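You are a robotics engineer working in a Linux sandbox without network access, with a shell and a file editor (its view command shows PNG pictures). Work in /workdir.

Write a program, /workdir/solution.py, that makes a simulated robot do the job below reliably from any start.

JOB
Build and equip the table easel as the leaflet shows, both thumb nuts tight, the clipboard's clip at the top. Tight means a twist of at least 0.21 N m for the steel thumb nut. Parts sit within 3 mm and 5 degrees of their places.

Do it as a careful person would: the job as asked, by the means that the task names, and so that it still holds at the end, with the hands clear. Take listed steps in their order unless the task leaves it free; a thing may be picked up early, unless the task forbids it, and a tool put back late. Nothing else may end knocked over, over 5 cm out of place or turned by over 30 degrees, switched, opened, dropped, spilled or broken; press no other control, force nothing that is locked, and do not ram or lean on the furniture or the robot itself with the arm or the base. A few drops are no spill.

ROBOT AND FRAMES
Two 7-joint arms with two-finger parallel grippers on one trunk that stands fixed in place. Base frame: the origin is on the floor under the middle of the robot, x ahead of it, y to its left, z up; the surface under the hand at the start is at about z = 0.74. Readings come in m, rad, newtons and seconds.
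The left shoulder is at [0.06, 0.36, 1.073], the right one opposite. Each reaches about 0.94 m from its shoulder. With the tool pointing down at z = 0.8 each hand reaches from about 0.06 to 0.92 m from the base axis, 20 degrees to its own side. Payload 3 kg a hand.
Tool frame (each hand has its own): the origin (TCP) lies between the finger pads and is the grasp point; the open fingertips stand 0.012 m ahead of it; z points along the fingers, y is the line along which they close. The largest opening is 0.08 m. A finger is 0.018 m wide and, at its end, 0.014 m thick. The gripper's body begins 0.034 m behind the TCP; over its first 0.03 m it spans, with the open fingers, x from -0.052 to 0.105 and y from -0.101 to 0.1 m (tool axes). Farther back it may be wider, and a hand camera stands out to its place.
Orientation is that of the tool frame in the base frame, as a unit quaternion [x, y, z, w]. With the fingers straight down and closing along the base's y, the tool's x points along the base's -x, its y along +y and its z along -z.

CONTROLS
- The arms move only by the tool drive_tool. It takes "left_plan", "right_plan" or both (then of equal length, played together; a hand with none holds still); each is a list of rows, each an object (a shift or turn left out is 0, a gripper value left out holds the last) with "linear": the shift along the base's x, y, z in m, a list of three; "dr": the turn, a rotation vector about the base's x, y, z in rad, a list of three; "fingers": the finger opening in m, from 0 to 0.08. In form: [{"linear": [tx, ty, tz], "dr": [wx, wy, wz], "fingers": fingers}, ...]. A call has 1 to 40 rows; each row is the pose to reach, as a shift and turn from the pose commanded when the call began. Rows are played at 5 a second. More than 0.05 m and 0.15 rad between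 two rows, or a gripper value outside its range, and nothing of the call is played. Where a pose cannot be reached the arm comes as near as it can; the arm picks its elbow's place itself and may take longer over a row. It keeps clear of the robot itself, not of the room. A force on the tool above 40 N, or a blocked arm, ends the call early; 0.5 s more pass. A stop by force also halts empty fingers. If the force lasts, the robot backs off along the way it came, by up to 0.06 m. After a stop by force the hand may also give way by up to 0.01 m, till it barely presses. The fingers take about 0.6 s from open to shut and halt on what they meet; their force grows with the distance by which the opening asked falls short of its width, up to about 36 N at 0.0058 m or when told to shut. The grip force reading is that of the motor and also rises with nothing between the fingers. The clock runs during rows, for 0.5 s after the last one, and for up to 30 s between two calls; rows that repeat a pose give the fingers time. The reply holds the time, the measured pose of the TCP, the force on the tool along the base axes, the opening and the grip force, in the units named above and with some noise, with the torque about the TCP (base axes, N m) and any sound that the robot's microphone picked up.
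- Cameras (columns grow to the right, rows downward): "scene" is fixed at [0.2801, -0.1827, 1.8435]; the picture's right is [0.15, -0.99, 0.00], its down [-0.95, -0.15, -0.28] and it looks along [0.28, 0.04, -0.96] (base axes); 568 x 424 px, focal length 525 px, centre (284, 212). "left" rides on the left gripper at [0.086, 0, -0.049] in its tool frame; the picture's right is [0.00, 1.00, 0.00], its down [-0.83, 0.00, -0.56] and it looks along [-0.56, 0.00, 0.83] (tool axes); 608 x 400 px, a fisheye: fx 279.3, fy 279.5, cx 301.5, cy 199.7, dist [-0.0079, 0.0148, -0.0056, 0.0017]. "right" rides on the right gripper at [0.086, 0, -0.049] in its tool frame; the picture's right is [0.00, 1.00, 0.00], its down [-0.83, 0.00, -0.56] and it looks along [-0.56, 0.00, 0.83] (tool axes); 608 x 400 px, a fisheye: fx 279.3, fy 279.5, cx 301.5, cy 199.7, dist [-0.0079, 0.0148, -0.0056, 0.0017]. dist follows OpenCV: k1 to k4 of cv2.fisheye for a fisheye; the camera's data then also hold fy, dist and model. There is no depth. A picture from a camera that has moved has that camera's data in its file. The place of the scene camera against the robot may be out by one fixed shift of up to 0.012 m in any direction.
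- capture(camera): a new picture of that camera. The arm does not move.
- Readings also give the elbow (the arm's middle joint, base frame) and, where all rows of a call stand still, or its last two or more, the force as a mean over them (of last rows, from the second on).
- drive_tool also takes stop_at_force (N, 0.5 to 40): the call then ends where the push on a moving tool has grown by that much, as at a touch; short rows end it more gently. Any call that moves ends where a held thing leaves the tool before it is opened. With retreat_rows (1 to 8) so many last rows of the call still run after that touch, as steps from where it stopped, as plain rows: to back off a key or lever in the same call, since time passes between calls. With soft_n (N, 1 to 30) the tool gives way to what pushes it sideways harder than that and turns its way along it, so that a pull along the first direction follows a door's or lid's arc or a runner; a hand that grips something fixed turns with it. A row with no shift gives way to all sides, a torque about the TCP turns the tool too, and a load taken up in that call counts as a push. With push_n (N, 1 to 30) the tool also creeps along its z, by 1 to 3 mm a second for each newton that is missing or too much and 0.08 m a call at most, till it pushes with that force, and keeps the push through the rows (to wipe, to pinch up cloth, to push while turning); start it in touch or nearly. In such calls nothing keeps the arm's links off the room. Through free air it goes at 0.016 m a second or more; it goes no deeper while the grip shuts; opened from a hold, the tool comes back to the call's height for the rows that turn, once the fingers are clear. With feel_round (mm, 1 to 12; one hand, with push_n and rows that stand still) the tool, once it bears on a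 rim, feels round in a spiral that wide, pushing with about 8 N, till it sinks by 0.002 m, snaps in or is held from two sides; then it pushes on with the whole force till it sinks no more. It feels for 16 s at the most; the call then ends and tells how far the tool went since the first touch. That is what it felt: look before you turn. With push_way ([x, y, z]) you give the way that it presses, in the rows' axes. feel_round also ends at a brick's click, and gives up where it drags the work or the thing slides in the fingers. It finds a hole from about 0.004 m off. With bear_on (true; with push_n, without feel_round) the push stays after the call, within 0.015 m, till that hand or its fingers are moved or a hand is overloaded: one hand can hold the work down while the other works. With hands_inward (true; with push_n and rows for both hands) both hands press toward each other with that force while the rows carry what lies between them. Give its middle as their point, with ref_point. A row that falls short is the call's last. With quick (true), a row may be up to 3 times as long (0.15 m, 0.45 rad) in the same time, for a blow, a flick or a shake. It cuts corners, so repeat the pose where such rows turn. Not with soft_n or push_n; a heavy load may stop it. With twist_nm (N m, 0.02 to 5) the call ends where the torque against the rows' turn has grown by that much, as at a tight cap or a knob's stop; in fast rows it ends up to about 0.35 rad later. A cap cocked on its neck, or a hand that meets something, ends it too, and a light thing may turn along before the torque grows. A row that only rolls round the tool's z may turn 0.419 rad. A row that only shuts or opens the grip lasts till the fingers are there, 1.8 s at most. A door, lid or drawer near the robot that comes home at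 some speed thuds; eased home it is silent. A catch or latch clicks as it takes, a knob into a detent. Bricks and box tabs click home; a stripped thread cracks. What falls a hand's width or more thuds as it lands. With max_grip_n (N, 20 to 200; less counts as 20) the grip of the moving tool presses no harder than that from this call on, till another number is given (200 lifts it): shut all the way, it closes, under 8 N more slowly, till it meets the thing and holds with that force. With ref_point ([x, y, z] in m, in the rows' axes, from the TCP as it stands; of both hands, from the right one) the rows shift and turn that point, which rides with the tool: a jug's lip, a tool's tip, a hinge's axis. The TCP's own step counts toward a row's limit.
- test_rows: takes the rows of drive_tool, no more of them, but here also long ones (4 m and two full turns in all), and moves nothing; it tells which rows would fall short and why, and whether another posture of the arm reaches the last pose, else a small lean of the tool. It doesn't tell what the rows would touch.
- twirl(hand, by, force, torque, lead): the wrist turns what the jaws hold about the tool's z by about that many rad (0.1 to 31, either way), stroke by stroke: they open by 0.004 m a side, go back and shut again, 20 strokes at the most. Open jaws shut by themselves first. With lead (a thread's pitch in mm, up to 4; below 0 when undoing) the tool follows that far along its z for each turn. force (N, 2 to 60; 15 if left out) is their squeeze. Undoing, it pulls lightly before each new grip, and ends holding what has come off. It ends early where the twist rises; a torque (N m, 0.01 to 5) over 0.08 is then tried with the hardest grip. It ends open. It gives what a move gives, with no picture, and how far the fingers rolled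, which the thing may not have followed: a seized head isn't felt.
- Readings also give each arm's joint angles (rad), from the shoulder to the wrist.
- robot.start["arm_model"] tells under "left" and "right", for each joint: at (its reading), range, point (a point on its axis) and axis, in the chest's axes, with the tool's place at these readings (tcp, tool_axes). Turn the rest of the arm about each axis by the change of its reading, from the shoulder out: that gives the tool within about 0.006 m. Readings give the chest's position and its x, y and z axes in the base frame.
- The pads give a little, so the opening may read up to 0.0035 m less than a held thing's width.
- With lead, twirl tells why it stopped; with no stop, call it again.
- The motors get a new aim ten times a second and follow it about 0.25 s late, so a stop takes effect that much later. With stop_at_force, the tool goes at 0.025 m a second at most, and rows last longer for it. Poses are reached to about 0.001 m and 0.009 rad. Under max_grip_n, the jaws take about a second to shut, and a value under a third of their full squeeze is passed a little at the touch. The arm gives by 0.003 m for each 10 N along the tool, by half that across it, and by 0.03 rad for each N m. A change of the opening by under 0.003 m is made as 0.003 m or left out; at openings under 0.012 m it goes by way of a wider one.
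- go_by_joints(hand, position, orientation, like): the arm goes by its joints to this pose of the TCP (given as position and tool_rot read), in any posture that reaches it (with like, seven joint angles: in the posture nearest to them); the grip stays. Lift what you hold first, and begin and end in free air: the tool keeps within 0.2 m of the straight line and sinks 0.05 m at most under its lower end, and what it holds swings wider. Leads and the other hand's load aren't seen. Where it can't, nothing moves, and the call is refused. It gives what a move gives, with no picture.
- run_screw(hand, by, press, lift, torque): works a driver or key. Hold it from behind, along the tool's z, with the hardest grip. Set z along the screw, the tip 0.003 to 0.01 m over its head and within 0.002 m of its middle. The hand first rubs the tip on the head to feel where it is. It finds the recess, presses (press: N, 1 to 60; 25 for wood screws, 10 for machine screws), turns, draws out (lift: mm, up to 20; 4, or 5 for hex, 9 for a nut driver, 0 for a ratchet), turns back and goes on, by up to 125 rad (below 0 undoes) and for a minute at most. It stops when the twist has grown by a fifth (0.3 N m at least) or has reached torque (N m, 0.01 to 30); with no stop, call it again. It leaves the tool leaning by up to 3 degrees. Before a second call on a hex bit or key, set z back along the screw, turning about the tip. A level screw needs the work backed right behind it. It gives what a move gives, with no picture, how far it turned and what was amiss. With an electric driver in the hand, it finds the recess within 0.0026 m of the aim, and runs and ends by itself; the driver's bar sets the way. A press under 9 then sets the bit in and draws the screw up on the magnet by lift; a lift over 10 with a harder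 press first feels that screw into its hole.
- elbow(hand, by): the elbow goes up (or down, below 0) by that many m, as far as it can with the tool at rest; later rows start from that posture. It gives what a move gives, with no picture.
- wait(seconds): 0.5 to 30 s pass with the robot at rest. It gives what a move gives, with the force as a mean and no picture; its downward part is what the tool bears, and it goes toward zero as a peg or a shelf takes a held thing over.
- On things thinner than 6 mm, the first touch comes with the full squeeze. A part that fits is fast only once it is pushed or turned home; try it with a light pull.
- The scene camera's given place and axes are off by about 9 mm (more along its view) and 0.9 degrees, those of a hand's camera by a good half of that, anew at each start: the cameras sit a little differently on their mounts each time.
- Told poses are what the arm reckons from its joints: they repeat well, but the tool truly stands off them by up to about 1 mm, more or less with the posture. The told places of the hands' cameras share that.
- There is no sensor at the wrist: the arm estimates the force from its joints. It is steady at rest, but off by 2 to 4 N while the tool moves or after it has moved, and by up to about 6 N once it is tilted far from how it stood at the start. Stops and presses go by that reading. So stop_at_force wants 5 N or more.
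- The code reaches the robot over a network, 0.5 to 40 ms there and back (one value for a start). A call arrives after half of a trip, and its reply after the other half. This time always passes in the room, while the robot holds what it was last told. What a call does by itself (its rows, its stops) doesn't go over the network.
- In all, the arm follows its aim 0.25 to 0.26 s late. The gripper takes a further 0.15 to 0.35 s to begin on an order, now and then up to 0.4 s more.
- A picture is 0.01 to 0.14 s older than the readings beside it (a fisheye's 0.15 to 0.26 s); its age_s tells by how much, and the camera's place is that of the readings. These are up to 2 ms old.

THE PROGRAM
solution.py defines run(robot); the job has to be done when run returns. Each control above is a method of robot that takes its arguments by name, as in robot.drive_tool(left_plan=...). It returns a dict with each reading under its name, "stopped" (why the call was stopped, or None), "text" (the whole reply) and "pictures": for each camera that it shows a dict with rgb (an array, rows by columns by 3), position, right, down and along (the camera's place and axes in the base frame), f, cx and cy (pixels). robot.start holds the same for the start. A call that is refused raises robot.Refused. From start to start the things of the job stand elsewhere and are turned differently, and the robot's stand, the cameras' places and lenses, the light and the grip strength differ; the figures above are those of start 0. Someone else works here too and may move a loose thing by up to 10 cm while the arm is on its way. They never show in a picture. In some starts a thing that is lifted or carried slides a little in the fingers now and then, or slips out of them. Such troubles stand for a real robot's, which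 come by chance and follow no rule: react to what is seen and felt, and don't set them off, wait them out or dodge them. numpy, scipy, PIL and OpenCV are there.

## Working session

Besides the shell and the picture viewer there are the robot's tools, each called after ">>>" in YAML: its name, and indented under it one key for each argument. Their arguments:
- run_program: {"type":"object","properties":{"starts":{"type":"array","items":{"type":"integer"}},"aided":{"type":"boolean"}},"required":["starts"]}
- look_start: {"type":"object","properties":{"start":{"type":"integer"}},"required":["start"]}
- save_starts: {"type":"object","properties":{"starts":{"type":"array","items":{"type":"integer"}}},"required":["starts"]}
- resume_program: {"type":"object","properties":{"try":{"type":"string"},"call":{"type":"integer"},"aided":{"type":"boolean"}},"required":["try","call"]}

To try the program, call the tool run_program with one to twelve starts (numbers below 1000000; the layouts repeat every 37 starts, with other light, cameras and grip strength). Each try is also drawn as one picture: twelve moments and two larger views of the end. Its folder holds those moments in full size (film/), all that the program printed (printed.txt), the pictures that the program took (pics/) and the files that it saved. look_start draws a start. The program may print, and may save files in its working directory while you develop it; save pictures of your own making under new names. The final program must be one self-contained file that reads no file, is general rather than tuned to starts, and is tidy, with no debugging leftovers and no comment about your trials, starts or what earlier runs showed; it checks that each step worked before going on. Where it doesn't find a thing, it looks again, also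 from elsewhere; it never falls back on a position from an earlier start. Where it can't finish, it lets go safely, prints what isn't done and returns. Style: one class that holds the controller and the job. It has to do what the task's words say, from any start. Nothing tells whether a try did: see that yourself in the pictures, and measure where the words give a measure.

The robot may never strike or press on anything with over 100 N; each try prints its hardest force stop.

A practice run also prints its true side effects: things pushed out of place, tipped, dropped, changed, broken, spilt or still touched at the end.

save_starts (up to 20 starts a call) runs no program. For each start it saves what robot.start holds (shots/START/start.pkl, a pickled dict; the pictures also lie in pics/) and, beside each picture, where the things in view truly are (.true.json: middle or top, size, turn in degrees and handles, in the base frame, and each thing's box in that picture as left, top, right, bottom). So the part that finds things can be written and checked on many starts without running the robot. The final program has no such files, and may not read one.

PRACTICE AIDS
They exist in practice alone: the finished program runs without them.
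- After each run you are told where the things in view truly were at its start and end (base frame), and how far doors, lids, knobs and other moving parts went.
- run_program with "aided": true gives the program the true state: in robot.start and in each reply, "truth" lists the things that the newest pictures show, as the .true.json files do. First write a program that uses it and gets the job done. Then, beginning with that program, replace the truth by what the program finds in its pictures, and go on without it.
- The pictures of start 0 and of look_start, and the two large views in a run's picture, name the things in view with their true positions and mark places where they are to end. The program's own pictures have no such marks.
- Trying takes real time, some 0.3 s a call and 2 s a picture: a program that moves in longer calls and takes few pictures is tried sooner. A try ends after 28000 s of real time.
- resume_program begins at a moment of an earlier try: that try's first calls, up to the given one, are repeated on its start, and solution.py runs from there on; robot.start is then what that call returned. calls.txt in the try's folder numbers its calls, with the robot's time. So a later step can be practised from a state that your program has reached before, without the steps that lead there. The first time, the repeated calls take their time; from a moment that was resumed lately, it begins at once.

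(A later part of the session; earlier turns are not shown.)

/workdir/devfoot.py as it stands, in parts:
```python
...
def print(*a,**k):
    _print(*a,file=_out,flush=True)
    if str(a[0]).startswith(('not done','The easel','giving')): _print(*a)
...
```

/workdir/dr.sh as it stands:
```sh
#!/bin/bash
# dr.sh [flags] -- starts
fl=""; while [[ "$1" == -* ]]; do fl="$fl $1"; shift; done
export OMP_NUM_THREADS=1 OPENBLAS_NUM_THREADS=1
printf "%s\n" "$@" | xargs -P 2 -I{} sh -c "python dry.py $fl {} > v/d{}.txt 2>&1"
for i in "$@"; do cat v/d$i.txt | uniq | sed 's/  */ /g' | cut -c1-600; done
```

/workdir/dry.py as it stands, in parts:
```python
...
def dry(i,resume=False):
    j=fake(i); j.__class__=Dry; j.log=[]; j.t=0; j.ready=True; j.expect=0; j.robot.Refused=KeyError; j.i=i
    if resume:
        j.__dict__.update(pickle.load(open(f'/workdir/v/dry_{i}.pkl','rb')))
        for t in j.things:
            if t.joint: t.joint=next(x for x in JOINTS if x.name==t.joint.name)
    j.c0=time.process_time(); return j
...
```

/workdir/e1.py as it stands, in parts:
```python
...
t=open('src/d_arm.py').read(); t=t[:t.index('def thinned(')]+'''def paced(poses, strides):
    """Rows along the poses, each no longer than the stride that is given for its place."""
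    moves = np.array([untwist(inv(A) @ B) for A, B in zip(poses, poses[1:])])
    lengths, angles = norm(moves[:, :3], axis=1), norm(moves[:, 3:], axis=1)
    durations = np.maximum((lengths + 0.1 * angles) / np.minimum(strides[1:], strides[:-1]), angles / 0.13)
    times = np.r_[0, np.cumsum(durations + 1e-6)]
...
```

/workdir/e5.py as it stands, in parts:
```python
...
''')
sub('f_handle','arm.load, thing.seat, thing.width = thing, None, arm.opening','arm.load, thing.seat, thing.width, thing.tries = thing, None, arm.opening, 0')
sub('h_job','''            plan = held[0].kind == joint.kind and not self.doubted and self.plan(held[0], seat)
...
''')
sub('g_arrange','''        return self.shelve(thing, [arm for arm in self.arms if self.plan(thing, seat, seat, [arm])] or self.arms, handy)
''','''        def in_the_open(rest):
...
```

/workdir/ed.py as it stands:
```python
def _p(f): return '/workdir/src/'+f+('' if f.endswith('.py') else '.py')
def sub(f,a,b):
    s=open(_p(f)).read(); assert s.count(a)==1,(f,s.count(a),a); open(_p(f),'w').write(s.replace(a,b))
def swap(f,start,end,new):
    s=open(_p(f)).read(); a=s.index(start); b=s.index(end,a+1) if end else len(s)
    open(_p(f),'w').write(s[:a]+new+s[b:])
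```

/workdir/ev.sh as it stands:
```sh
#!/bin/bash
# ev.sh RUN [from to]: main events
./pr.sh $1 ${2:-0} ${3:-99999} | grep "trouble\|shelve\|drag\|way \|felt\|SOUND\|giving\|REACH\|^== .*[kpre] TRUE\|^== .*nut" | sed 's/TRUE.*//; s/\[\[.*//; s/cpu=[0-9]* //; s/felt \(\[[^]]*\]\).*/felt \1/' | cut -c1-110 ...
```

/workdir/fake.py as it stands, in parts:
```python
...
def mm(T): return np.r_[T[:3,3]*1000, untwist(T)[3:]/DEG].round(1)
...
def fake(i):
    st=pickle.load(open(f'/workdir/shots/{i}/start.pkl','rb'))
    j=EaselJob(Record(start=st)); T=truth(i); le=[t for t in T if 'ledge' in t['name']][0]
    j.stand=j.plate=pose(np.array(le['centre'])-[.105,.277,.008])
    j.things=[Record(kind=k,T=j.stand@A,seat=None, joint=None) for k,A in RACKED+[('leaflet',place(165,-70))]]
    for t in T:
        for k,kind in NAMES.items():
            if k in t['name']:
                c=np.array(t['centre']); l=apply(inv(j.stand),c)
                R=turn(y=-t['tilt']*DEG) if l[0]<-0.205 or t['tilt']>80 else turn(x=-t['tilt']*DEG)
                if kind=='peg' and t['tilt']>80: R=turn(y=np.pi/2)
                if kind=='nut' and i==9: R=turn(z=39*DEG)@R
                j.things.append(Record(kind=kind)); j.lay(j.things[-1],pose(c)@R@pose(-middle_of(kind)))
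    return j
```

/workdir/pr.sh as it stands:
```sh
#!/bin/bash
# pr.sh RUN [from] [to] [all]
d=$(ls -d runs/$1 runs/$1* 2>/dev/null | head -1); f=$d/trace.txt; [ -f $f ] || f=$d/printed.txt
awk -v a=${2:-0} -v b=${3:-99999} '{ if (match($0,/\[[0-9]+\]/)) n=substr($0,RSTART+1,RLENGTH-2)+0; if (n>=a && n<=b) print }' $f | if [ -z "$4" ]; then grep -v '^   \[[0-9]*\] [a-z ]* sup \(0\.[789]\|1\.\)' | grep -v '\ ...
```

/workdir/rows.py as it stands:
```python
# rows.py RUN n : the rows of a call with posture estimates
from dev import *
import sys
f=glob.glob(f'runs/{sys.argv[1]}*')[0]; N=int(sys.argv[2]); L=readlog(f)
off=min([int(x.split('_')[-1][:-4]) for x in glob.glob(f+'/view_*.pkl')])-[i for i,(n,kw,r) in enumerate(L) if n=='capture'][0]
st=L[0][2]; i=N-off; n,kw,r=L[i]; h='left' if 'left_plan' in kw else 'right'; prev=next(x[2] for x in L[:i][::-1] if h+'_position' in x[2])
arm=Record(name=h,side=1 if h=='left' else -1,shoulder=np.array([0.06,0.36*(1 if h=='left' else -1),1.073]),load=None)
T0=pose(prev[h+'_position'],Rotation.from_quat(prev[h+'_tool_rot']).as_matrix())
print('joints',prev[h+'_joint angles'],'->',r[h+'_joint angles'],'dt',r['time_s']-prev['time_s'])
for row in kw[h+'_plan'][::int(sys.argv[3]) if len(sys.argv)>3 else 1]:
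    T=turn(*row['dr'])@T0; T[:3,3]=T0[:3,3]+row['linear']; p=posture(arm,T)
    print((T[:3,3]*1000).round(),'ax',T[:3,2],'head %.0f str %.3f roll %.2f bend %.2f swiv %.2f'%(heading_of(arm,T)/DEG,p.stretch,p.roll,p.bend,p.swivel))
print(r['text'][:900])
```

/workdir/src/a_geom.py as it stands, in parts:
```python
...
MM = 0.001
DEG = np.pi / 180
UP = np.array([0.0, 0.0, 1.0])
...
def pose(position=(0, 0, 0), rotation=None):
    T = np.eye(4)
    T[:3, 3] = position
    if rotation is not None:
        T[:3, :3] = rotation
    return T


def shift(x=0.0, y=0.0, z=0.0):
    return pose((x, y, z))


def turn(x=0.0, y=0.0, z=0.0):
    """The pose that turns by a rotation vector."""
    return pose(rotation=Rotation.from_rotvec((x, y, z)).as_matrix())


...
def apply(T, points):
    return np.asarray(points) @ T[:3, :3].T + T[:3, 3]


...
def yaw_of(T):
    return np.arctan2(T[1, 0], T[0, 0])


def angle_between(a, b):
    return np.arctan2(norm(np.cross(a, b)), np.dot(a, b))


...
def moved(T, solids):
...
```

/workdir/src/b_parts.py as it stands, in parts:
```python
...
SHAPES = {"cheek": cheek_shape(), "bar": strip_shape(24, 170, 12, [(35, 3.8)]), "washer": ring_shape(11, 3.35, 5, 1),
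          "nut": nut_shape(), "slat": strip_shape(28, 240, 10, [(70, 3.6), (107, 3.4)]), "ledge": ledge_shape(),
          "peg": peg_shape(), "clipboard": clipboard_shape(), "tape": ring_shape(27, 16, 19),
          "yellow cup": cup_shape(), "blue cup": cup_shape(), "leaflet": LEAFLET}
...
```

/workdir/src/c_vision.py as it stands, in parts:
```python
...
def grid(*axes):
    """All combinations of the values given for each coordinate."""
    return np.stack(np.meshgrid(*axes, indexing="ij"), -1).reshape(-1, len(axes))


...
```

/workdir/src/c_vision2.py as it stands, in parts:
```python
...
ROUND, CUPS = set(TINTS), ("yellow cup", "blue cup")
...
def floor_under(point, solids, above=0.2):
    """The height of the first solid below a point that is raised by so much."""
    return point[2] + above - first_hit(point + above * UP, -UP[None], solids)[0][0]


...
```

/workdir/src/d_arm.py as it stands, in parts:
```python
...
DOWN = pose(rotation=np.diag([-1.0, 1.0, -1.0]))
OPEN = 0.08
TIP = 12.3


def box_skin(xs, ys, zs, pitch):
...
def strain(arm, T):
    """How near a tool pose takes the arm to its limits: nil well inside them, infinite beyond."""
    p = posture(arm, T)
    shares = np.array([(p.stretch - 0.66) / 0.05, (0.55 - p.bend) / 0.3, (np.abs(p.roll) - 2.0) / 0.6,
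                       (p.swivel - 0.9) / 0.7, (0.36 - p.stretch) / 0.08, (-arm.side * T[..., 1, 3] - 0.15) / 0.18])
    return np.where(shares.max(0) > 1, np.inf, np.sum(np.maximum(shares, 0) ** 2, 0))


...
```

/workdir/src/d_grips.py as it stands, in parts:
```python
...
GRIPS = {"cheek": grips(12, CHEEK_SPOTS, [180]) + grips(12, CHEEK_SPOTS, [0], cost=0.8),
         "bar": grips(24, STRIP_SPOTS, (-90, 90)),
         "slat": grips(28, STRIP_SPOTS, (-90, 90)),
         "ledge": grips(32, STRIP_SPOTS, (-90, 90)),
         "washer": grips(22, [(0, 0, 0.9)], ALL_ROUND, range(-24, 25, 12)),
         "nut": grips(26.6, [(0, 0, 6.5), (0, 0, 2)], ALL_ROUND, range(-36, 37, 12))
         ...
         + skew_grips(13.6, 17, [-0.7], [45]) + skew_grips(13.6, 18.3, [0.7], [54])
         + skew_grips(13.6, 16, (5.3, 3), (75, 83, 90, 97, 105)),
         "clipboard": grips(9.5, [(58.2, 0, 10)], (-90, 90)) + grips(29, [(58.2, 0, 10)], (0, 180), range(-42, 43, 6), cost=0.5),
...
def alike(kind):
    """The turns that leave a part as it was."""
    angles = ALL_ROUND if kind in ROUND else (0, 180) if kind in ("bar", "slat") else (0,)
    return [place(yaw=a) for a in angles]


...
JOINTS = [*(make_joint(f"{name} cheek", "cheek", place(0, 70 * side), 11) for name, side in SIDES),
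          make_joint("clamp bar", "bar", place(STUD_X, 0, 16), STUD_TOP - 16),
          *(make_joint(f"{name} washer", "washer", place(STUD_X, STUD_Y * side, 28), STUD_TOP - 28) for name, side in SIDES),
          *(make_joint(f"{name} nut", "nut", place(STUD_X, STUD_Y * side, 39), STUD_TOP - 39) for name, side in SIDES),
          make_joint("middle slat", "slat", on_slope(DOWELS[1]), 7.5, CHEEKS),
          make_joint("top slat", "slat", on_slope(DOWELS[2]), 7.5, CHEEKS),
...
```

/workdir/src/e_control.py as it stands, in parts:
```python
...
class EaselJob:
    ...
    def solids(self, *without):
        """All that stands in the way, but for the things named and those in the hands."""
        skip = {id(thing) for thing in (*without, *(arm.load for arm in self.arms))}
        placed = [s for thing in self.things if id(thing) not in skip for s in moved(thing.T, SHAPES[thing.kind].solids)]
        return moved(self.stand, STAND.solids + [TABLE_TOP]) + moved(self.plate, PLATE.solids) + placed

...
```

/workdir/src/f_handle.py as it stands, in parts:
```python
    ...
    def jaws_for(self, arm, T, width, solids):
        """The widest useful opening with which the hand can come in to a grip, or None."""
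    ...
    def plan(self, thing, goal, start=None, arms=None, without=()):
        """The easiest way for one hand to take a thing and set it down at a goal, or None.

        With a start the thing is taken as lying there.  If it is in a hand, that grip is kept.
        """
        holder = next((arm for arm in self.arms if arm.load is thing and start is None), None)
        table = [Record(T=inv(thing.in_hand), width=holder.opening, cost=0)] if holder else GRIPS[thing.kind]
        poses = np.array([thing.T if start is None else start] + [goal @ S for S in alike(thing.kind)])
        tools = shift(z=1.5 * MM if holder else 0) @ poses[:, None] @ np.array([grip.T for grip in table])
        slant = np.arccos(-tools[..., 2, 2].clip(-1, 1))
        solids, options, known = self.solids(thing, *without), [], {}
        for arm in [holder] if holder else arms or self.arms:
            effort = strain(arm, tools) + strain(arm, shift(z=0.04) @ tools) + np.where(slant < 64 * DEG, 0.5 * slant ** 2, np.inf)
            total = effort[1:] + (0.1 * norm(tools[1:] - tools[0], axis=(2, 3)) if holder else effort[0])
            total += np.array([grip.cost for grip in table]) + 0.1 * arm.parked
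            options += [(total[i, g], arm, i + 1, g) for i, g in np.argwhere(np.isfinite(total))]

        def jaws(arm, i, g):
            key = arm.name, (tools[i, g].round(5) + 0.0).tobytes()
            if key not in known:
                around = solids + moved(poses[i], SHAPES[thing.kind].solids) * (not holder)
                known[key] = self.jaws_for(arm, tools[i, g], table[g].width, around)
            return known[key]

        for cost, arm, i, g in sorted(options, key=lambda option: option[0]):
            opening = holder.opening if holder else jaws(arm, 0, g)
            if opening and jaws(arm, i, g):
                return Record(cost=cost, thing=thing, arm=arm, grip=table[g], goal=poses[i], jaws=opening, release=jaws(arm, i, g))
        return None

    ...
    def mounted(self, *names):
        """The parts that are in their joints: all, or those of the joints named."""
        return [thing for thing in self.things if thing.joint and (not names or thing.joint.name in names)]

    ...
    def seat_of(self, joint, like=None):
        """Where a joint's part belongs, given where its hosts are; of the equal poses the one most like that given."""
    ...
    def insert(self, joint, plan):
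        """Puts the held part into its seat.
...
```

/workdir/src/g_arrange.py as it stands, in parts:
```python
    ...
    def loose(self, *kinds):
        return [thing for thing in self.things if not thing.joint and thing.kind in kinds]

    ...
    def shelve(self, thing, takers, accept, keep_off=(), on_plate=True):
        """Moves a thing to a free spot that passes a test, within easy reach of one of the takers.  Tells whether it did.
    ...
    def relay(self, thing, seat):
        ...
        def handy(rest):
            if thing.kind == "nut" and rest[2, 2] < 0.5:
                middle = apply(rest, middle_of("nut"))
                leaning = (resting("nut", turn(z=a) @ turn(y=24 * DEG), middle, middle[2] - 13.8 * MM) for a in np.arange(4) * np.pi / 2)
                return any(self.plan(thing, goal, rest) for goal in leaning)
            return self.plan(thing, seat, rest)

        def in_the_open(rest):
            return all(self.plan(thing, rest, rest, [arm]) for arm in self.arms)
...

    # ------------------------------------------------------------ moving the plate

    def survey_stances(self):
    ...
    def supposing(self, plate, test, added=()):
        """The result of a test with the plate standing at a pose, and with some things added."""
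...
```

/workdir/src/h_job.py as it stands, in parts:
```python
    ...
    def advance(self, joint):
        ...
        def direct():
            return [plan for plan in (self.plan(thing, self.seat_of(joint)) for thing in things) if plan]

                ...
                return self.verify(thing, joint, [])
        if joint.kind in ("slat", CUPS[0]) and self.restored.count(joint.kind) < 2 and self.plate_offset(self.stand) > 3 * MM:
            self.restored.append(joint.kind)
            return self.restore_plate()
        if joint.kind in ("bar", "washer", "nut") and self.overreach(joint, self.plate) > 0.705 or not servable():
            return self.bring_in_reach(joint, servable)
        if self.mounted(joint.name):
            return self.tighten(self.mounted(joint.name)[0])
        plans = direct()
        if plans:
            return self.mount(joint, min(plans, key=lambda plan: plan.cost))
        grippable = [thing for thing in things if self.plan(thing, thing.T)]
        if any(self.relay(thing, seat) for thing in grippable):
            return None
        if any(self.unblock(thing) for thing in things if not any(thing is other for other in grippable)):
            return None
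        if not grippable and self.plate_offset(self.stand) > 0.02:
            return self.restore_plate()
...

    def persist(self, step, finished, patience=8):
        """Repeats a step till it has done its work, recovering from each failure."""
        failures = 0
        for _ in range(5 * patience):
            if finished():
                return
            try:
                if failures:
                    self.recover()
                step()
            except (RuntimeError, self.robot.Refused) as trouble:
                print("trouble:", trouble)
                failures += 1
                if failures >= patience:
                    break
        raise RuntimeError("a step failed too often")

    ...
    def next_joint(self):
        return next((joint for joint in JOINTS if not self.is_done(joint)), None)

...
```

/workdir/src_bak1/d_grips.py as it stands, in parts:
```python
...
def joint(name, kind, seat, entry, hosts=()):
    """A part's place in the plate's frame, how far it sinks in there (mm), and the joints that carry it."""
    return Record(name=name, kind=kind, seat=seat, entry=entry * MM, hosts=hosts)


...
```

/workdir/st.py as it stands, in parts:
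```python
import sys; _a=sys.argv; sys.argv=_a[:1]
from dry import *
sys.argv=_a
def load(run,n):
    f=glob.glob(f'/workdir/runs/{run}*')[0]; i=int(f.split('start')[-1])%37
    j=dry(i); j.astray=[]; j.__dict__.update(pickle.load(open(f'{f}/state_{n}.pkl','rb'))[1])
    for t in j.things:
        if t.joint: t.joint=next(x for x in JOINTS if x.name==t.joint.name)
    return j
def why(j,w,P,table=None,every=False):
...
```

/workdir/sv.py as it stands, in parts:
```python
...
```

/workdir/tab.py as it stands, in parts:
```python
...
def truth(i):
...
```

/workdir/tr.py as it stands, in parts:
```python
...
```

View /workdir/v/m1.png

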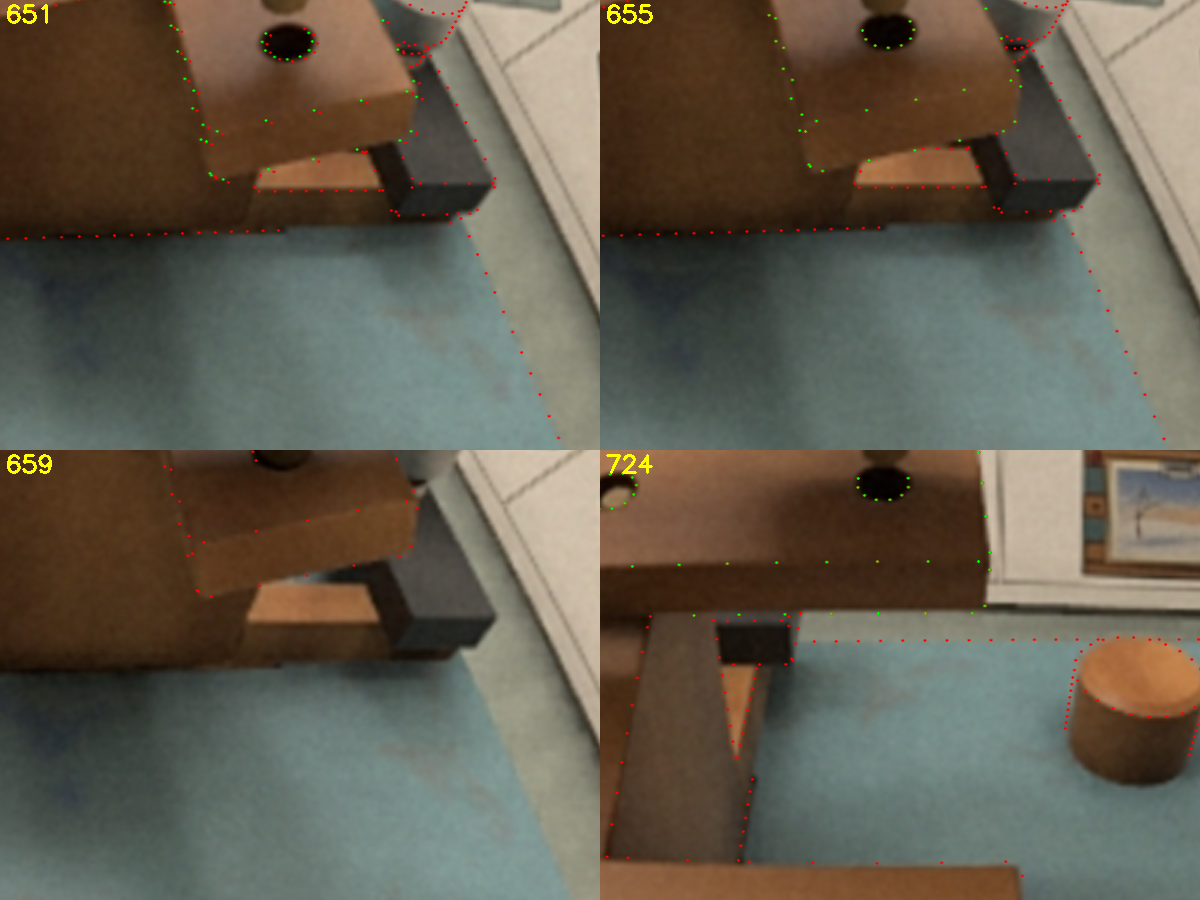

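```bash
cd /workdir; ./pr.sh 027_start53 595 722 all | grep -v "sits\|easel sup" | cut -c1-120 | awk '{printf "%s |", $0} NR%2==0{print ""}' | sed 's/  */ /g' | head -70
```

```text
 [595] peg sup 0.86 n 33 d [ 0.12 0.1 -0.13 -0.04 -0.12 -0. ] |== [595] t=1350 cpu=177 left peg TRUE d=[ 1.5 -1. -0.3] tilt 20 vs 20 |
 [595] shelve peg left [ -5.33 279.66 -9.33 -127.27 0.03 127.27] [ 8.98 0. 13.59 0. 105. 0. ] | [599] peg sup 0.86 n 44 d [-0.3 -0.98 0.34 -0.12 -0.04 -0. ] |
 [604] load sup 0.91 n 20 d [-0.24 -0.09 -0.02 0.05 0.01 -0.05] | [607] load sup 0.91 n 20 d [-1.69 0.05 -0.09 -0.03 -0.01 0.04] |
 [615] closer peg sup 0.92 n 45 d [-0. 0. -0. -0. 0. -0.] | [615] closer peg sup 0.93 n 94 d [ 0. 0. 0. -0. -0. 0.] |
 [617] found peg [ -5.69 279.02 -8.4 -127.48 0.09 126.99] 0.93 94 TRUE d=[-0.3 0.5 -0.2] tilt 90 vs 90 |== [617] t=1413 cpu=194 found |
 [621] peg sup 0.80 n 39 d [-0.97 0.07 -0.21 0.18 -0.2 0. ] | [626] load sup 0.76 n 25 d [-0.25 -0.01 -0.02 0.01 -0.02 -0. ] |
 [629] slat sup 0.81 n 70 d [-0.88 0.28 0.29 -0.16 -0.05 -0.03] | [629] load sup 0.78 n 27 d [-0.3 -0.18 1.33 -0.01 12.11 0.09] |
 [629] error [ 4.65 0.29 0.61 0.39 -12.74 0.04] | [631] slat sup 0.81 n 68 d [-0.12 0.72 0.09 -0.06 -0.08 -0.12] |
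 [631] load sup 0.77 n 25 d [ 0.21 -0.04 0.02 0.02 -0.02 -0.01] | [631] error [ 0.95 0.05 -0.98 -0.14 -0.01 -0. ] |
 [633] slat sup 0.89 n 75 d [-0.31 0.53 0.2 -0.04 -0.02 -0.05] | [633] load sup 0.76 n 25 d [-0.03 -0.01 0.01 0.01 -0.02 0. ] |
 [633] error [ 0.43 -0.14 0.05 -0.14 -0.03 -0. ] | [635] tip sup 0.92 n 78 d [-0.14 -0.2 0.12 -0.06 0.1 -0.02] |
 [635] step [ 0.1 -0.11 9.49 -0.16 0.01 -0.05] [ 2.6 1.7 -1.2] | [637] tip sup 0.89 n 78 d [-0.02 -0.27 0.14 0.36 0.19 -0.04] |
 [637] step [ 0.22 -0.49 9.05 -0.16 0.01 -0.05] [2.5 1.6 0.2] | [639] tip sup 0.25 n 22 d [-0.11 0.24 -0.04 -1.09 0.01 -0.07] |
 [639] step [ 0.23 0.17 7. 0.27 0.08 -0.08] [2.6 1.3 0.6] | [641] slat sup 0.30 n 25 d [-0.65 0.63 -0.8 -0.09 0.04 0.56] |
trouble: the top slat isn't seen in its place | [641] recover |
 [643] load sup 0.72 n 22 d [-0.01 -0. 0.01 -0.01 -0.02 0.02] | [644] shelve peg right [ 64.68 -222.33 -9.33 69.3 69.27 -69.3 ] [ 11.51 -0.14 25.76 98.29 0.22 150.73] |
 [647] load sup 0.60 n 21 d [ 0.57 0.2 1.15 -0.03 1.62 -0.02] | [651] recover |
 [654] slat sup 0.76 n 106 d [ 0.72 -1.02 1.87 2.13 -0.59 0.42] | [656] slat sup 0.80 n 219 d [ 0.38 -0.41 2.96 4. -2.66 0.65] |
trouble: the top slat doesn't sit in its place | [664] closer slat sup 0.74 n 135 d [ 0. 0. 0. 0. -0. 0.] |
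 [664] closer slat sup 0.71 n 256 d [ 0. 0. 0. -0. -0. -0.] | [666] found slat [ 36.79 -0.11 76.21 0.08 -19.51 0.2 ] 0.71 256 TRUE d=[0.6 0.3 0.2] tilt 20 vs 20 |
 [668] closer peg sup 0.78 n 25 d [ 0. -0. 0. 0. 0. -0.] | [668] closer peg sup 0.77 n 77 d [ 0. -0. -0. -0. -0. -0.] |
 [670] found peg [ 64.89 -222.57 -8.08 70. 71.32 -67.77] 0.77 77 TRUE d=[ 0.7 -0.1 -0.3] tilt 90 vs 92 | [672] closer peg sup 0.89 n 41 d [ 0. -0. -0. -0. 0. -0.] |
 [672] closer peg sup 0.83 n 75 d [ 0. -0. 0. -0. 0. 0.] | [675] found peg [ 35.51 107.06 79.16 47.07 11.09 -171.04] 0.83 75 TRUE d=[-0.1 0.7 -0.6] tilt 32 vs 32 |
== [675] t=1564 cpu=237 found | [677] slat sup 0.88 n 145 d [ 0.58 -0.72 -0.03 -0.21 -0.51 0.11] |
 [679] peg sup 0.89 n 42 d [ 0.52 -0.64 -0.02 0.37 -0.05 -0. ] | [684] load sup 0.87 n 22 d [-0.17 -0.05 -0.02 -0. 0.1 0. ] |
 [686] slat sup 0.85 n 52 d [-0.2 -0.48 0. -0.19 0. 0.12] | [686] load sup 0.90 n 23 d [ 0.01 0.03 -0.02 -0. 0.07 -0. ] |
 [686] error [ 0.67 0.72 3.43 0.14 -0.29 0. ] | [688] slat sup 0.89 n 51 d [-0.04 -0.33 -0.01 -0.16 0.01 0.1 ] |
 [688] load sup 0.91 n 23 d [ 0.03 -0.02 -0.01 0.04 0.09 -0. ] | [688] error [ 0.41 0.17 0.29 -0.15 0.19 0. ] |
 [690] tip sup 0.94 n 48 d [-0.28 -0.11 0.03 0.52 0.01 -0.26] | [690] step [-0.82 0.71 9.94 -0.15 0.19 0. ] [ 0.5 -2.1 1.9] |
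 [692] tip sup 0.91 n 41 d [-0.22 -0.14 0.01 0.85 0.01 -0.22] | [692] step [ 0.28 0.04 8.17 0.32 -0.37 -0.03] [ 0.6 -1.6 1.5] |
 [694] tip sup 0.91 n 43 d [-0.13 -0.46 0.03 0.91 0.01 -0.27] | [694] step [ 0.55 -0.19 6.92 -0.13 0.18 0.16] [ 0.8 -1.5 1.6] |
 [696] tip sup 0.88 n 39 d [-0.19 -0.43 0.05 0.83 -0.01 -0.2 ] | [696] step [ 0.1 -0.17 5.7 -0.13 0.18 0.16] [ 0.8 -1.3 1.6] |
 [698] tip sup 0.89 n 39 d [-0.16 -0.4 0.02 1.01 0.01 -0.27] | [698] step [ 0.04 -0. 4.95 0.32 -0.37 -0.03] [ 0.4 -1.4 2. ] |
 [702] peg sup 0.88 n 32 d [-0.6 -0.06 0.15 0.11 -0.03 -0. ] | [702] shelve peg right [ -43.32 -222.33 -9.33 69.3 69.27 -69.3 ] [ 6.95 0. 16.85 0. 83. 0. ] |
 [705] peg sup 0.91 n 39 d [ 0.75 0.21 -0.22 -0.67 0.01 -0. ] | [710] load sup 0.80 n 23 d [ 3.37 -0.12 -2.49 0.03 2.85 0.03] |
 [712] load sup 0.89 n 25 d [-0.52 -0.05 0.24 -0. -1.58 -0.05] | [720] closer peg sup 0.91 n 41 d [-0. -0. 0. -0. 0. 0.] |
 [720] closer peg sup 0.82 n 85 d [ 0. 0. 0. -0. 0. 0.] | [722] found peg [ -43.31 -219.22 -7.67 70.5 70.88 -68.37] 0.82 85 TRUE d=[0.3 0.2 0.2] tilt 90 vs 92 |
== [722] t=1634 cpu=245 found | [722] shelve peg right [ -57.33 -236.32 -9.33 0.02 90. -0.02] [ 6.95 -0. 16.85 119.27 -0. 134.81] |
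```

```bash
cd /workdir; ./pr.sh 027_start53 722 766 all | grep "shelve\|found\|trouble\|==" | cut -c1-140; grep -m3 "found peg" runs/027_start53/trace.txt | cut -c1-140; python sv.py 027_start53 626 629 633 639 s=3 z=100 y=130 c=2
```

```text
 [722] found peg [ -43.31 -219.22 -7.67 70.5 70.88 -68.37] 0.82 85 TRUE d=[0.3 0.2 0.2] tilt 90 vs 92
== [722] t=1634 cpu=245 found
 [722] shelve peg right [ -57.33 -236.32 -9.33 0.02 90. -0.02] [ 6.95 -0. 16.85 119.27 -0. 134.81]
 [741] found peg [ -56.84 -236.13 -8.14 0.21 90.52 -0.21] 0.82 79 TRUE d=[0.8 0.2 0. ] tilt 90 vs 91
== [741] t=1671 cpu=252 found
== [766] t=1710 cpu=257 right peg TRUE d=[ 1.8 -0.7 0.9] tilt 20 vs 20
   [34] found peg [-155.45 -170.14   -7.91    1.15   91.39   -1.15] 0.9 88 TRUE d=[ 0.1 -0.1  0. ] tilt 90 vs 91
   [48] found peg [ -96.46 -222.41  -15.65   -0.02   -0.26   -0.03] 0.84 76 TRUE d=[ 1.1 -0.  -0.4] tilt 0 vs 0
   [617] found peg [  -5.69  279.02   -8.4  -127.48    0.09  126.99] 0.93 94 TRUE d=[-0.3  0.5 -0.2] tilt 90 vs 90
```

View /workdir/v/m1.png

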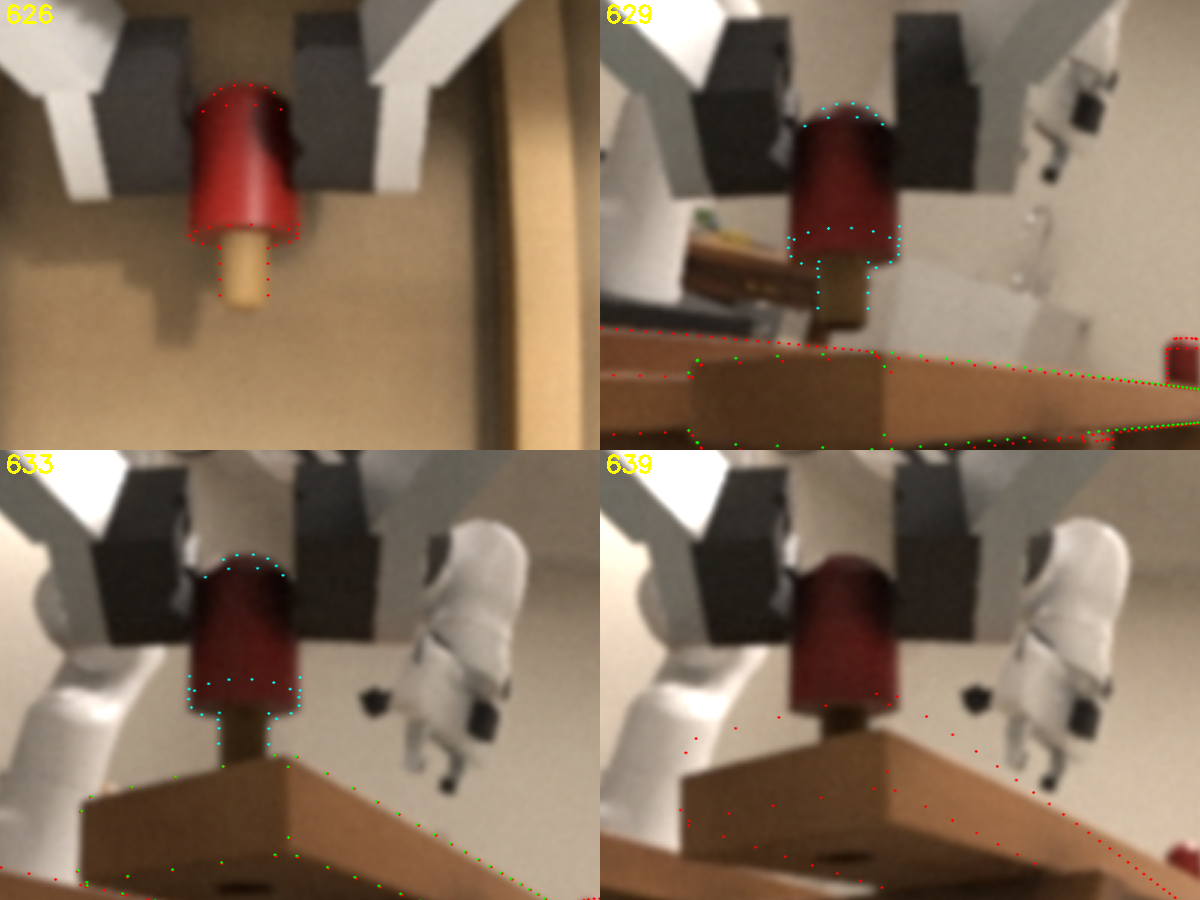

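```bash
cd /workdir; ./pr.sh 027_start43 180 187 all | cut -c1-120; ./pr.sh 027_start43 641 730 all | grep -v "sits\|easel sup" | cut -c1-120 | awk '{printf "%s |", $0} NR%2==0{print ""}' | sed 's/  */ /g' | head -40; python rows.py 027_start43 185 3 | cut -c1-400 | tail -12
```

```text
 [181] easel sup 0.71 n 386 d [ 1.02 -0.08 0.08 -0.13 -0.13 0.87] 
 [181] plate [-98.48 6.86 0.72 -0.12 -0.14 46.18] 0.0119 [2.8 0.9 1.5] [ 0.14 -0.11 0.78]
 [183] easel sup 0.76 n 423 d [ 1.2 -0.25 0.36 -0.31 -0.08 0.8 ] 
 [183] plate [-98.81 6.34 0.96 -0.17 -0.16 45.85] 0.0122 [3.5 1.6 3.2] [ 0.03 -0.11 0.88]
 [185] drive_tool stopped: REACH
 [187] easel sup 0.73 n 505 d [ 0.68 -0.32 -0.28 0.1 -0.13 0.6 ] 
== [187] t=367 cpu=59 slid
 [641] peg sup 0.82 n 31 d [-0.41 0.34 0.19 -0.01 -0.17 -0. ] |== [641] t=1275 cpu=126 right peg TRUE d=[ 0.1 -0.4 -1.4] tilt 20 vs 20 |
 [643] ledge sup 0.00 n 0 d [ 0. 0. 0. -0. -0. -0.] | [645] clipboard sup 0.85 n 155 d [-0.02 -1.65 1.11 -0.16 0.02 -0.02] |
 [650] load sup 0.78 n 109 d [ 0.2 0. -0.04 -0.17 -0.02 -0.05] | [652] load sup 0.83 n 117 d [ 0.28 0.08 -0.01 0.05 0. 0.04] |
 [652] error [-0.53 0.21 3.44 0.04 0.31 -0.22] | [654] load sup 0.85 n 118 d [ 0.07 0.07 -0.03 0.02 -0. 0.02] |
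 [654] error [ 0.38 0.65 -0.3 -0.08 -0.27 -0.12] | [656] load sup 0.86 n 120 d [-0.02 -0.01 -0. 0.01 0.02 0. ] |
 [656] error [-0.12 -0.6 -0.12 0.17 0.08 0.32] | [658] load sup 0.83 n 115 d [ 0.02 -0.01 -0.01 -0. -0.03 -0.01] |
 [658] error [ 0.4 -0.31 0.2 0.03 -0.06 -0.12] | [659] after [-0.61 1.12 0.62 0.25 0.3 -0.25] [-1.9 1.2 4.9] |
 [661] load sup 0.78 n 109 d [ 0.09 0.02 -0.03 -0.04 0.11 -0.02] | [661] seated [ 0.14 0.44 0.49 0.27 0.3 -0.34] |
 [665] clipboard sup 0.85 n 210 d [ 0.81 0.26 -0.08 0.03 0.28 -0.31] |== [665] t=1319 cpu=132 clipboard TRUE d=[ 0.4 -1. -1.9] tilt 20 vs 20 |
 [667] tape sup 0.99 n 76 d [-0.44 -0.21 0.94 0.02 -0.13 0. ] | [672] load sup 0.99 n 70 d [-0.01 -0.1 -0.08 0.02 0.11 -0.01] |
trouble: the tape doesn't lie well in the fingers | [672] recover |
 [674] load sup 0.97 n 69 d [ 0.08 -0.05 -0.04 0.02 0.03 -0.01] | [674] shelve tape right [-167.17 95.83 -16. 0. 0. -0. ] [ 0.03 -0.31 17.05 22.26 -16.51 103.34] |
 [676] load sup 0.97 n 69 d [ 0.12 -0.03 -0.01 0.1 0. -0.06] | [681] tape sup 0.99 n 72 d [ 0. 0.22 0.86 0.07 -0.13 -0. ] |
 [681] recover | [684] tape sup 0.99 n 76 d [ 0.02 -0.27 0.15 0.03 0.03 0. ] |
 [689] load sup 0.88 n 63 d [-0.59 -0. -0.18 0.25 0.14 -0.16] | [692] load sup 0.92 n 65 d [ 0.18 0.02 -0.05 -0.09 -0.04 0.06] |
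 [692] error [ 0.68 -0.23 2.84 0.26 0.21 -0. ] | [694] load sup 0.87 n 62 d [ 0.03 -0. -0.04 -0.06 -0.06 0.04] |
 [694] error [-0.22 -0.45 -0.12 0.3 0.32 -0. ] | [695] after [ 0.15 0.68 0.49 -0.02 -0.17 0.01] [-2.3 -0.7 4.4] |
 [696] load sup 0.95 n 40 d [ 0.22 0.04 0.03 0.14 0.24 -0.09] | [696] seated [ 0.24 0.03 0.38 -0.13 -0.48 -0. ] |
 [699] tape sup 0.94 n 48 d [0.33 0.73 0.22 0.25 0.01 0. ] |== [699] t=1384 cpu=145 tape TRUE d=[-0. -0.4 0.2] tilt 0 vs 0 |
 [699] shelve yellow cup left [-169.08 105.92 -16. 0. 0. -0. ] [ 0. 0. 36.3 -0. -0. -120. ] | [702] yellow cup sup 0.99 n 119 d [-0.5 -0.13 0.06 0.08 -0.02 -0. ] |
 [707] load sup 0.89 n 87 d [-0.39 -0.22 -0.11 -0.13 -0.02 0. ] | [709] load sup 0.91 n 89 d [ 0.04 -0.01 -0.06 -0. -0.02 0. ] |
 [714] yellow cup sup 0.94 n 113 d [-0.26 -0.38 0.51 -0.05 0.15 -0. ] | [717] yellow cup sup 0.94 n 113 d [ 0.05 -0.89 -0.07 -0.01 -0.13 -0. ] |
 [722] load sup 0.75 n 74 d [-0.23 -0.21 -0.22 -0.21 0.35 0.04] | [724] load sup 0.81 n 84 d [ 0.45 -0. -0.36 -0.09 -0.3 0.01] |
 [724] error [ 0.21 0.33 3.38 -0.29 -0.07 -0. ] | [725] after [-0.28 0.02 0.28 -0.18 -0.04 0. ] [-0.3 0.1 4.8] |
 [726] load sup 0.77 n 74 d [-0.03 0. -0.03 0.05 0.07 -0.01] | [726] seated [-0.24 -0.16 0.3 -0.17 -0.06 -0. ] |
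 [729] yellow cup sup 0.99 n 111 d [-0.02 -0.03 -0.25 -0.35 -0.11 -0. ] |== [729] t=1455 cpu=156 yellow cup TRUE d=[-0. -0.4 -0.4] tilt 0 vs 0 |
left_elbow: [0.3209, 0.3338, 1.268]
left hand out of reach, approached as far as the arm can: row 1 (row 1: the arm can't take that pose from this posture; short by 0.0 m and 0.052 rad)
right_position: [0.4395, -0.5198, 1.0003]
right_tool_rot: [0.0, 1.0, -0.003, -0.001]
right_wrist_force: [-0.5, -1.1, 1.8]
right_mean force: [-0.57, -1.06, 1.71]
right_moment: [0.47, -0.2, -0.08]
right_gripper_width: 0.0423
right_finger_force: 0.1
right_joint angles: [-1.349, -0.522, 0.944, 2.581, 0.511, 0.951, -0.789]
right_elbow: [0.1001, -0.2332, 1.3708]
left joints allow a turn about t
```

```bash
cd /workdir; cat > e9.py <<'E'
from ed import *
sub('f_handle','''        poses = np.array([thing.T if start is None''','''        if thing.kind == "peg" and goal[2, 2] > 0.9:
            table = [grip for grip in table if apply(grip.T, CAMERA)[2] > 25 * MM]
        if not table:
            return None
        poses = np.array([thing.T if start is None''')
sub('f_handle','''If it is in a hand, that grip is kept.
''','''If it is in a hand, that grip is kept.
        A peg is held so that the camera looks down on its hole.
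''')
sub('d_arm','TIP = 12.3\n','TIP = 12.3\nCAMERA = (0.086, 0, -0.049)\n')
sub('d_grips','(75, 83, 90, 97, 105)','(68, 75, 83, 90, 97, 105)')
sub('g_arrange','''            return self.plan(thing, seat, rest)

''','''            rolls = grid(*[(-3 * MM, 3 * MM)] * 2, [0]) if rest[2, 2] < 0.5 else np.zeros((1, 3))
            return all(self.plan(thing, seat, pose(roll) @ rest) for roll in rolls)

''')
sub('g_arrange','''    # ------------------------------------------------------------ moving the plate
''','''    def rescue(self, joint):
        """Moves a loose thing away that the large part of a joint would shut in.  Tells whether it did."""
        def grippable(thing, spot, joints):
            parts = [Record(kind=one.kind, T=self.seat_of(one), seat=None, joint=None) for one in joints]
            return self.supposing(self.plate, lambda: self.plan(thing, spot, spot), parts)

        coming = [one for one in JOINTS if one.kind not in ROUND and not self.mounted(one.name)]
        return any(self.shelve(thing, self.arms, lambda spot: grippable(thing, spot, coming), on_plate=False)
                   for thing in self.loose(*ROUND) if not grippable(thing, thing.T, [joint]))

    # ------------------------------------------------------------ moving the plate
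''')
sub('h_job','''        plans = direct()
''','''        if joint.hosts and joint.kind not in ROUND and self.rescue(joint):
            return None
        plans = direct()
''')
sub('h_job','patience=8','patience=10')
E
python e9.py; python - <<'E'
import re
s=open('/workdir/fake.py').read()
s=s.replace("                if kind=='nut' and i==9","                if kind=='peg' and i==20 and 5<t['tilt']<80: R=turn(y=np.pi/2); c=apply(j.stand,(-0.141,-0.183,-0.0092))\n                if kind=='nut' and i==9")
open('/workdir/fake.py','w').write(s)
E
grep "found peg" runs/027_start57/trace.txt | head -3; python - <<'E'
import sys; sys.path.insert(0,'/workdir')
from fake import *
for i in (16,20):
    j=fake(i); print([mm(inv(j.stand)@t.T) for t in j.things if t.kind=='peg'], [t['tilt'] for t in truth(i) if 'peg' in t['name']])
E
```

```text
   [28] found peg [-155.32 -182.77  -10.73   -0.21    0.9     0.07] 0.91 127 TRUE d=[ 1.1  0.1 -0.8] tilt 4 vs 1
   [42] found peg [  17.2  -231.3   -15.05    0.02   -0.05    0.07] 0.89 87 TRUE d=[ 1.3  0.3 -0.1] tilt 0 vs 0
   [460] found peg [-154.51 -182.62   -7.98   -0.07   90.33   -0.07] 0.8 80 TRUE d=[ 0.7  0.2 -0.1] tilt 90 vs 90
[array([ -97., -222.,  -16.,    0.,    0.,    0.]), array([-155. , -170. ,   -9. ,  127.3,    0. ,  127.3])] [0, 90]
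[array([-156., -184.,  -11.,   -4.,    0.,    0.]), array([  16., -232.,  -16.,    0.,    0.,    0.])] [4, 0]
```

```bash
cd /workdir; python tr.py 027_start57 peg 0 470 | cut -c1-140 | head -20;  python tr.py 026_start20 peg 0 470 | cut -c1-140 | head -12; ./ev.sh 027_start57 | cut -c1-900; ./pr.sh 026_start20 | grep "peg\|trouble" | head
```

```text
0 red stop peg [0.519, -0.31, 0.768] -52.0 4
0 red stop peg [0.691, -0.359, 0.763] 167.0 0
87 red stop peg [0.519, -0.31, 0.768] -52.0 7
90 red stop peg [0.534, -0.31, 0.756] -90.0 90
433 red stop peg [0.691, -0.359, 0.781] 167.0 0
435 red stop peg [0.701, -0.023, 0.869] 166.0 20
437 red stop peg [0.704, -0.02, 0.868] 166.0 20
439 red stop peg [0.705, -0.02, 0.865] 166.0 20
445 red stop peg [0.707, -0.02, 0.86] 165.0 20
451 red stop peg [0.708, -0.02, 0.855] 166.0 20
0 red stop peg [0.519, -0.31, 0.768] -52.0 4
0 red stop peg [0.691, -0.359, 0.763] 167.0 0
92 red stop peg [0.534, -0.31, 0.756] -90.0 90
456 red stop peg [0.691, -0.359, 0.781] 167.0 0
458 red stop peg [0.704, -0.021, 0.869] 165.0 20
460 red stop peg [0.704, -0.019, 0.867] 165.0 20
466 red stop peg [0.704, -0.02, 0.863] 165.0 20
470 red stop peg [0.707, -0.02, 0.861] 165.0 20
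 [69] felt [-1.79 0.05 -0.37 0.42 0.01 -0.27]; [73] t=169 left cheek ; [90] t=205 right cheek ; [106] t=240 clamp bar ; [123] t=277 left washer ; [123] drag washer left [0.01 0.02 0. ] [ 4.16 1.72 17.3 0. 0. 0. ]; [132] shelve washer left [-87.07 175.93 -16. 0. 0. -0. ] [ 0. 0. 13.2 0. 0. 0. ]; [161] felt [-1.41 0.4 -1.06 -0.04 0.04 0.47]; [165] t=370 right washer ; [270] t=625 left nut ; [375] t=877 right nut ; [425] t=975 ledge ;trouble: the peg isn't where it was;trouble: the right peg is out of reach wherever the plate stands;giving up: a step failed too often;
 [28] found peg [-155.85 -183.02 -10.74 -0.21 1.06 0.02] 0.91 124 TRUE d=[ 0.7 0.4 -0.9] tilt 4 vs 1
 [32] found peg [ 16.07 -231.75 -15.22 0.06 -0.1 0.02] 0.88 87 TRUE d=[ 0.3 0.5 -0.4] tilt 0 vs 0
trouble: the washer isn't where it was
trouble: the washer isn't where it was
== [479] t=1042 cpu=110 left peg TRUE d=[ 0.3 1.1 -2.2] tilt 20 vs 20
 [481] peg sup 0.16 n 7 d [0.8 0.69 0.04 0.01 0. 0. ] 
trouble: the peg isn't where it was
 [488] found peg [-155.05 -183.42 -8.17 0.07 90.19 -0.07] 0.82 82 TRUE d=[ 0.2 -0.1 -0.4] tilt 90 vs 90
trouble: the right peg is out of reach wherever the plate stands
trouble: the right peg is out of reach wherever the plate stands
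```

```bash
cd /workdir; cat > e9.py <<'E'
from ed import *
swap('g_arrange','    def rescue(self, joint):','    # ------------------------------------------------------------ moving the plate','''    def rescue(self, joint):
        """Moves a peg that hangs on an edge, or a thing that the joint's part would shut in.  Tells whether it did."""
        def grippable(thing, spot, joints):
            parts = [Record(kind=one.kind, T=self.seat_of(one), seat=None, joint=None) for one in joints]
            return self.supposing(self.plate, lambda: self.plan(thing, spot, spot), parts)

        coming = [one for one in JOINTS if one.kind not in ROUND and not self.mounted(one.name)]
        things = [peg for peg in self.loose("peg")
                  if peg.T[2, 2] > 0.98 and peg.T[2, 3] - floor_under(peg.T[:3, 3], self.solids(peg), 0.012) > 3 * MM]
        if joint.hosts and joint.kind not in ROUND:
            things += [thing for thing in self.loose(*ROUND) if not grippable(thing, thing.T, [joint])]
        return any(self.shelve(thing, self.arms, lambda spot: grippable(thing, spot, coming), on_plate=False) for thing in things)

''')
sub('h_job','''        if joint.hosts and joint.kind not in ROUND and self.rescue(joint):
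''','''        if self.rescue(joint):
''')
E
python e9.py; sed -i '/if kind==.peg. and i==20/d' fake.py; time ./dr.sh 16 20 31 9
```

```text
16 [725. -77.]
trouble: the right peg is out of reach wherever the plate stands
giving up: a step failed too often
not done: right peg, clipboard, tape, yellow cup, blue cup
 t=913 cpu=143 PLATE [-50. -25. 25.]; shelve peg r [-127 -224 -16]; shelve washer r [-73 9 0]; shelve nut l [-180 -85 -16]; by l [10 70 56] 0.027; PLATE [0. 0. 0.]; by l [10 70 56] 0.028; shelve peg l [-185 -92 -9] tilt [-127. 0. 127.]
20 [ 675. -127.]
The easel is built and equipped.
 t=977 cpu=96 shelve peg r [-127 -224 -16]; drag washer l [ 8. 18.]; shelve washer l [-87 176 -16]
31 [ 675. -127.]
The easel is built and equipped.
 t=952 cpu=97 shelve yellow cup l [-13 178 -16]
9 [675. -77.]
The easel is built and equipped.
 t=952 cpu=98 shelve nut l [-172 -73 -13] tilt [ 0. 24. 0.]
real	4m4.731s
user	7m16.337s
sys	0m1.501s
```

```bash
cd /workdir; ./ev.sh 026_start16 560 9999| cut -c1-900; cat > j3.py <<'E'
from st import *
j=dry(16,True); peg=j.loose('peg')[0]; J=j.next_joint(); seat=j.seat_of(J); print(J.name,mm(inv(j.stand)@peg.T),mm(seat))
# which grips can serve the seat
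for g in GRIPS['peg']:
    lean=angle_between(g.T[:3,2],-UP)/DEG
    if lean>40 and apply(g.T,CAMERA)[2]>0.025:
        for a in j.arms:
            ok=[int(yaw_of(inv(seat)@seat@S@g.T@DOWN)/DEG) for S in alike('peg') if np.isfinite(strain(a,seat@S@g.T)+strain(a,shift(z=.04)@seat@S@g.T)) and (seat@S@g.T)[2,2]<-np.cos(64*DEG) and j.jaws_for(a,seat@S@g.T,g.width,j.solids(peg)+moved(seat,SHAPES['peg'].solids))]
            if ok: print('lean %.0f'%lean,mm(g.T)[:3],'cam',(apply(g.T,CAMERA)*1000).round(),a.name,ok)
E
python j3.py
```

```text
== [597] t=1284 ledge ; [628] shelve peg left [-19.32 293.67 -9.33 69.31 69.27 -69.31] [ 8.98 -0. 13.59 142.8 -0. 109.58] ;trouble: the top slat isn't seen in its place; [664] shelve peg right [-153.44 -54.24 -9.33 -100.82 41.8 100.82] [ 9.89 -0.11 27.02 68.68 -0.45 166.31] ; [679] way 4 [15. 0. 0. 0. 0. 0.];trouble: the top slat isn't seen in its place; [767] shelve peg right [-153.44 -54.24 -9.33 -100.82 41.8 100.82] [ 7.82 -0.11 25.36 79.9 -0.3 161.15] ;trouble: the top slat doesn't sit in its place;trouble: the peg isn't where it was;trouble: the peg has turned in the fingers; [854] shelve peg right [-177.33 -80.32 -9.33 0.03 90. -0.03] [ 24.76 0.38 4.68 111.02 0.01 141.48] ; [868] shelve peg left [-189.44 -114.24 -9.33 -100.82 41.8 100.82] [ 7. -0. 16. 127.28 -0. 127.28] ;trouble: the top slat isn't seen in its place;trouble: there is no place for the peg;giving up: a step failed to
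right peg [-155.  -170.    -9.   127.3    0.   127.3] [ 762.8 -184.   842.1    0.   -20.     0. ]
lean 45 [ 9.2  0.  26.2] cam [-17.   0. 122.] left [89, 105]
lean 45 [ 9.2  0.  26.2] cam [-17.   0. 122.] right [59, 75, 89, 105, 119, -105, -90, -75, -59, -45, -30]
lean 45 [-9.2  0.  26.2] cam [ 17.  -0. 122.] left [89, 104]
lean 45 [-9.2  0.  26.2] cam [ 17.  -0. 122.] right [-105, -90, -75, -60, -45, -30, 59, 74, 89, 104, 120]
lean 54 [ 9.4  0.  25.1] cam [ -2.   0. 123.] right [-90, -75, -59, -45]
lean 54 [-9.4  0.  25.1] cam [  2.  -0. 123.] right [-90, -75, -60, -45]
```

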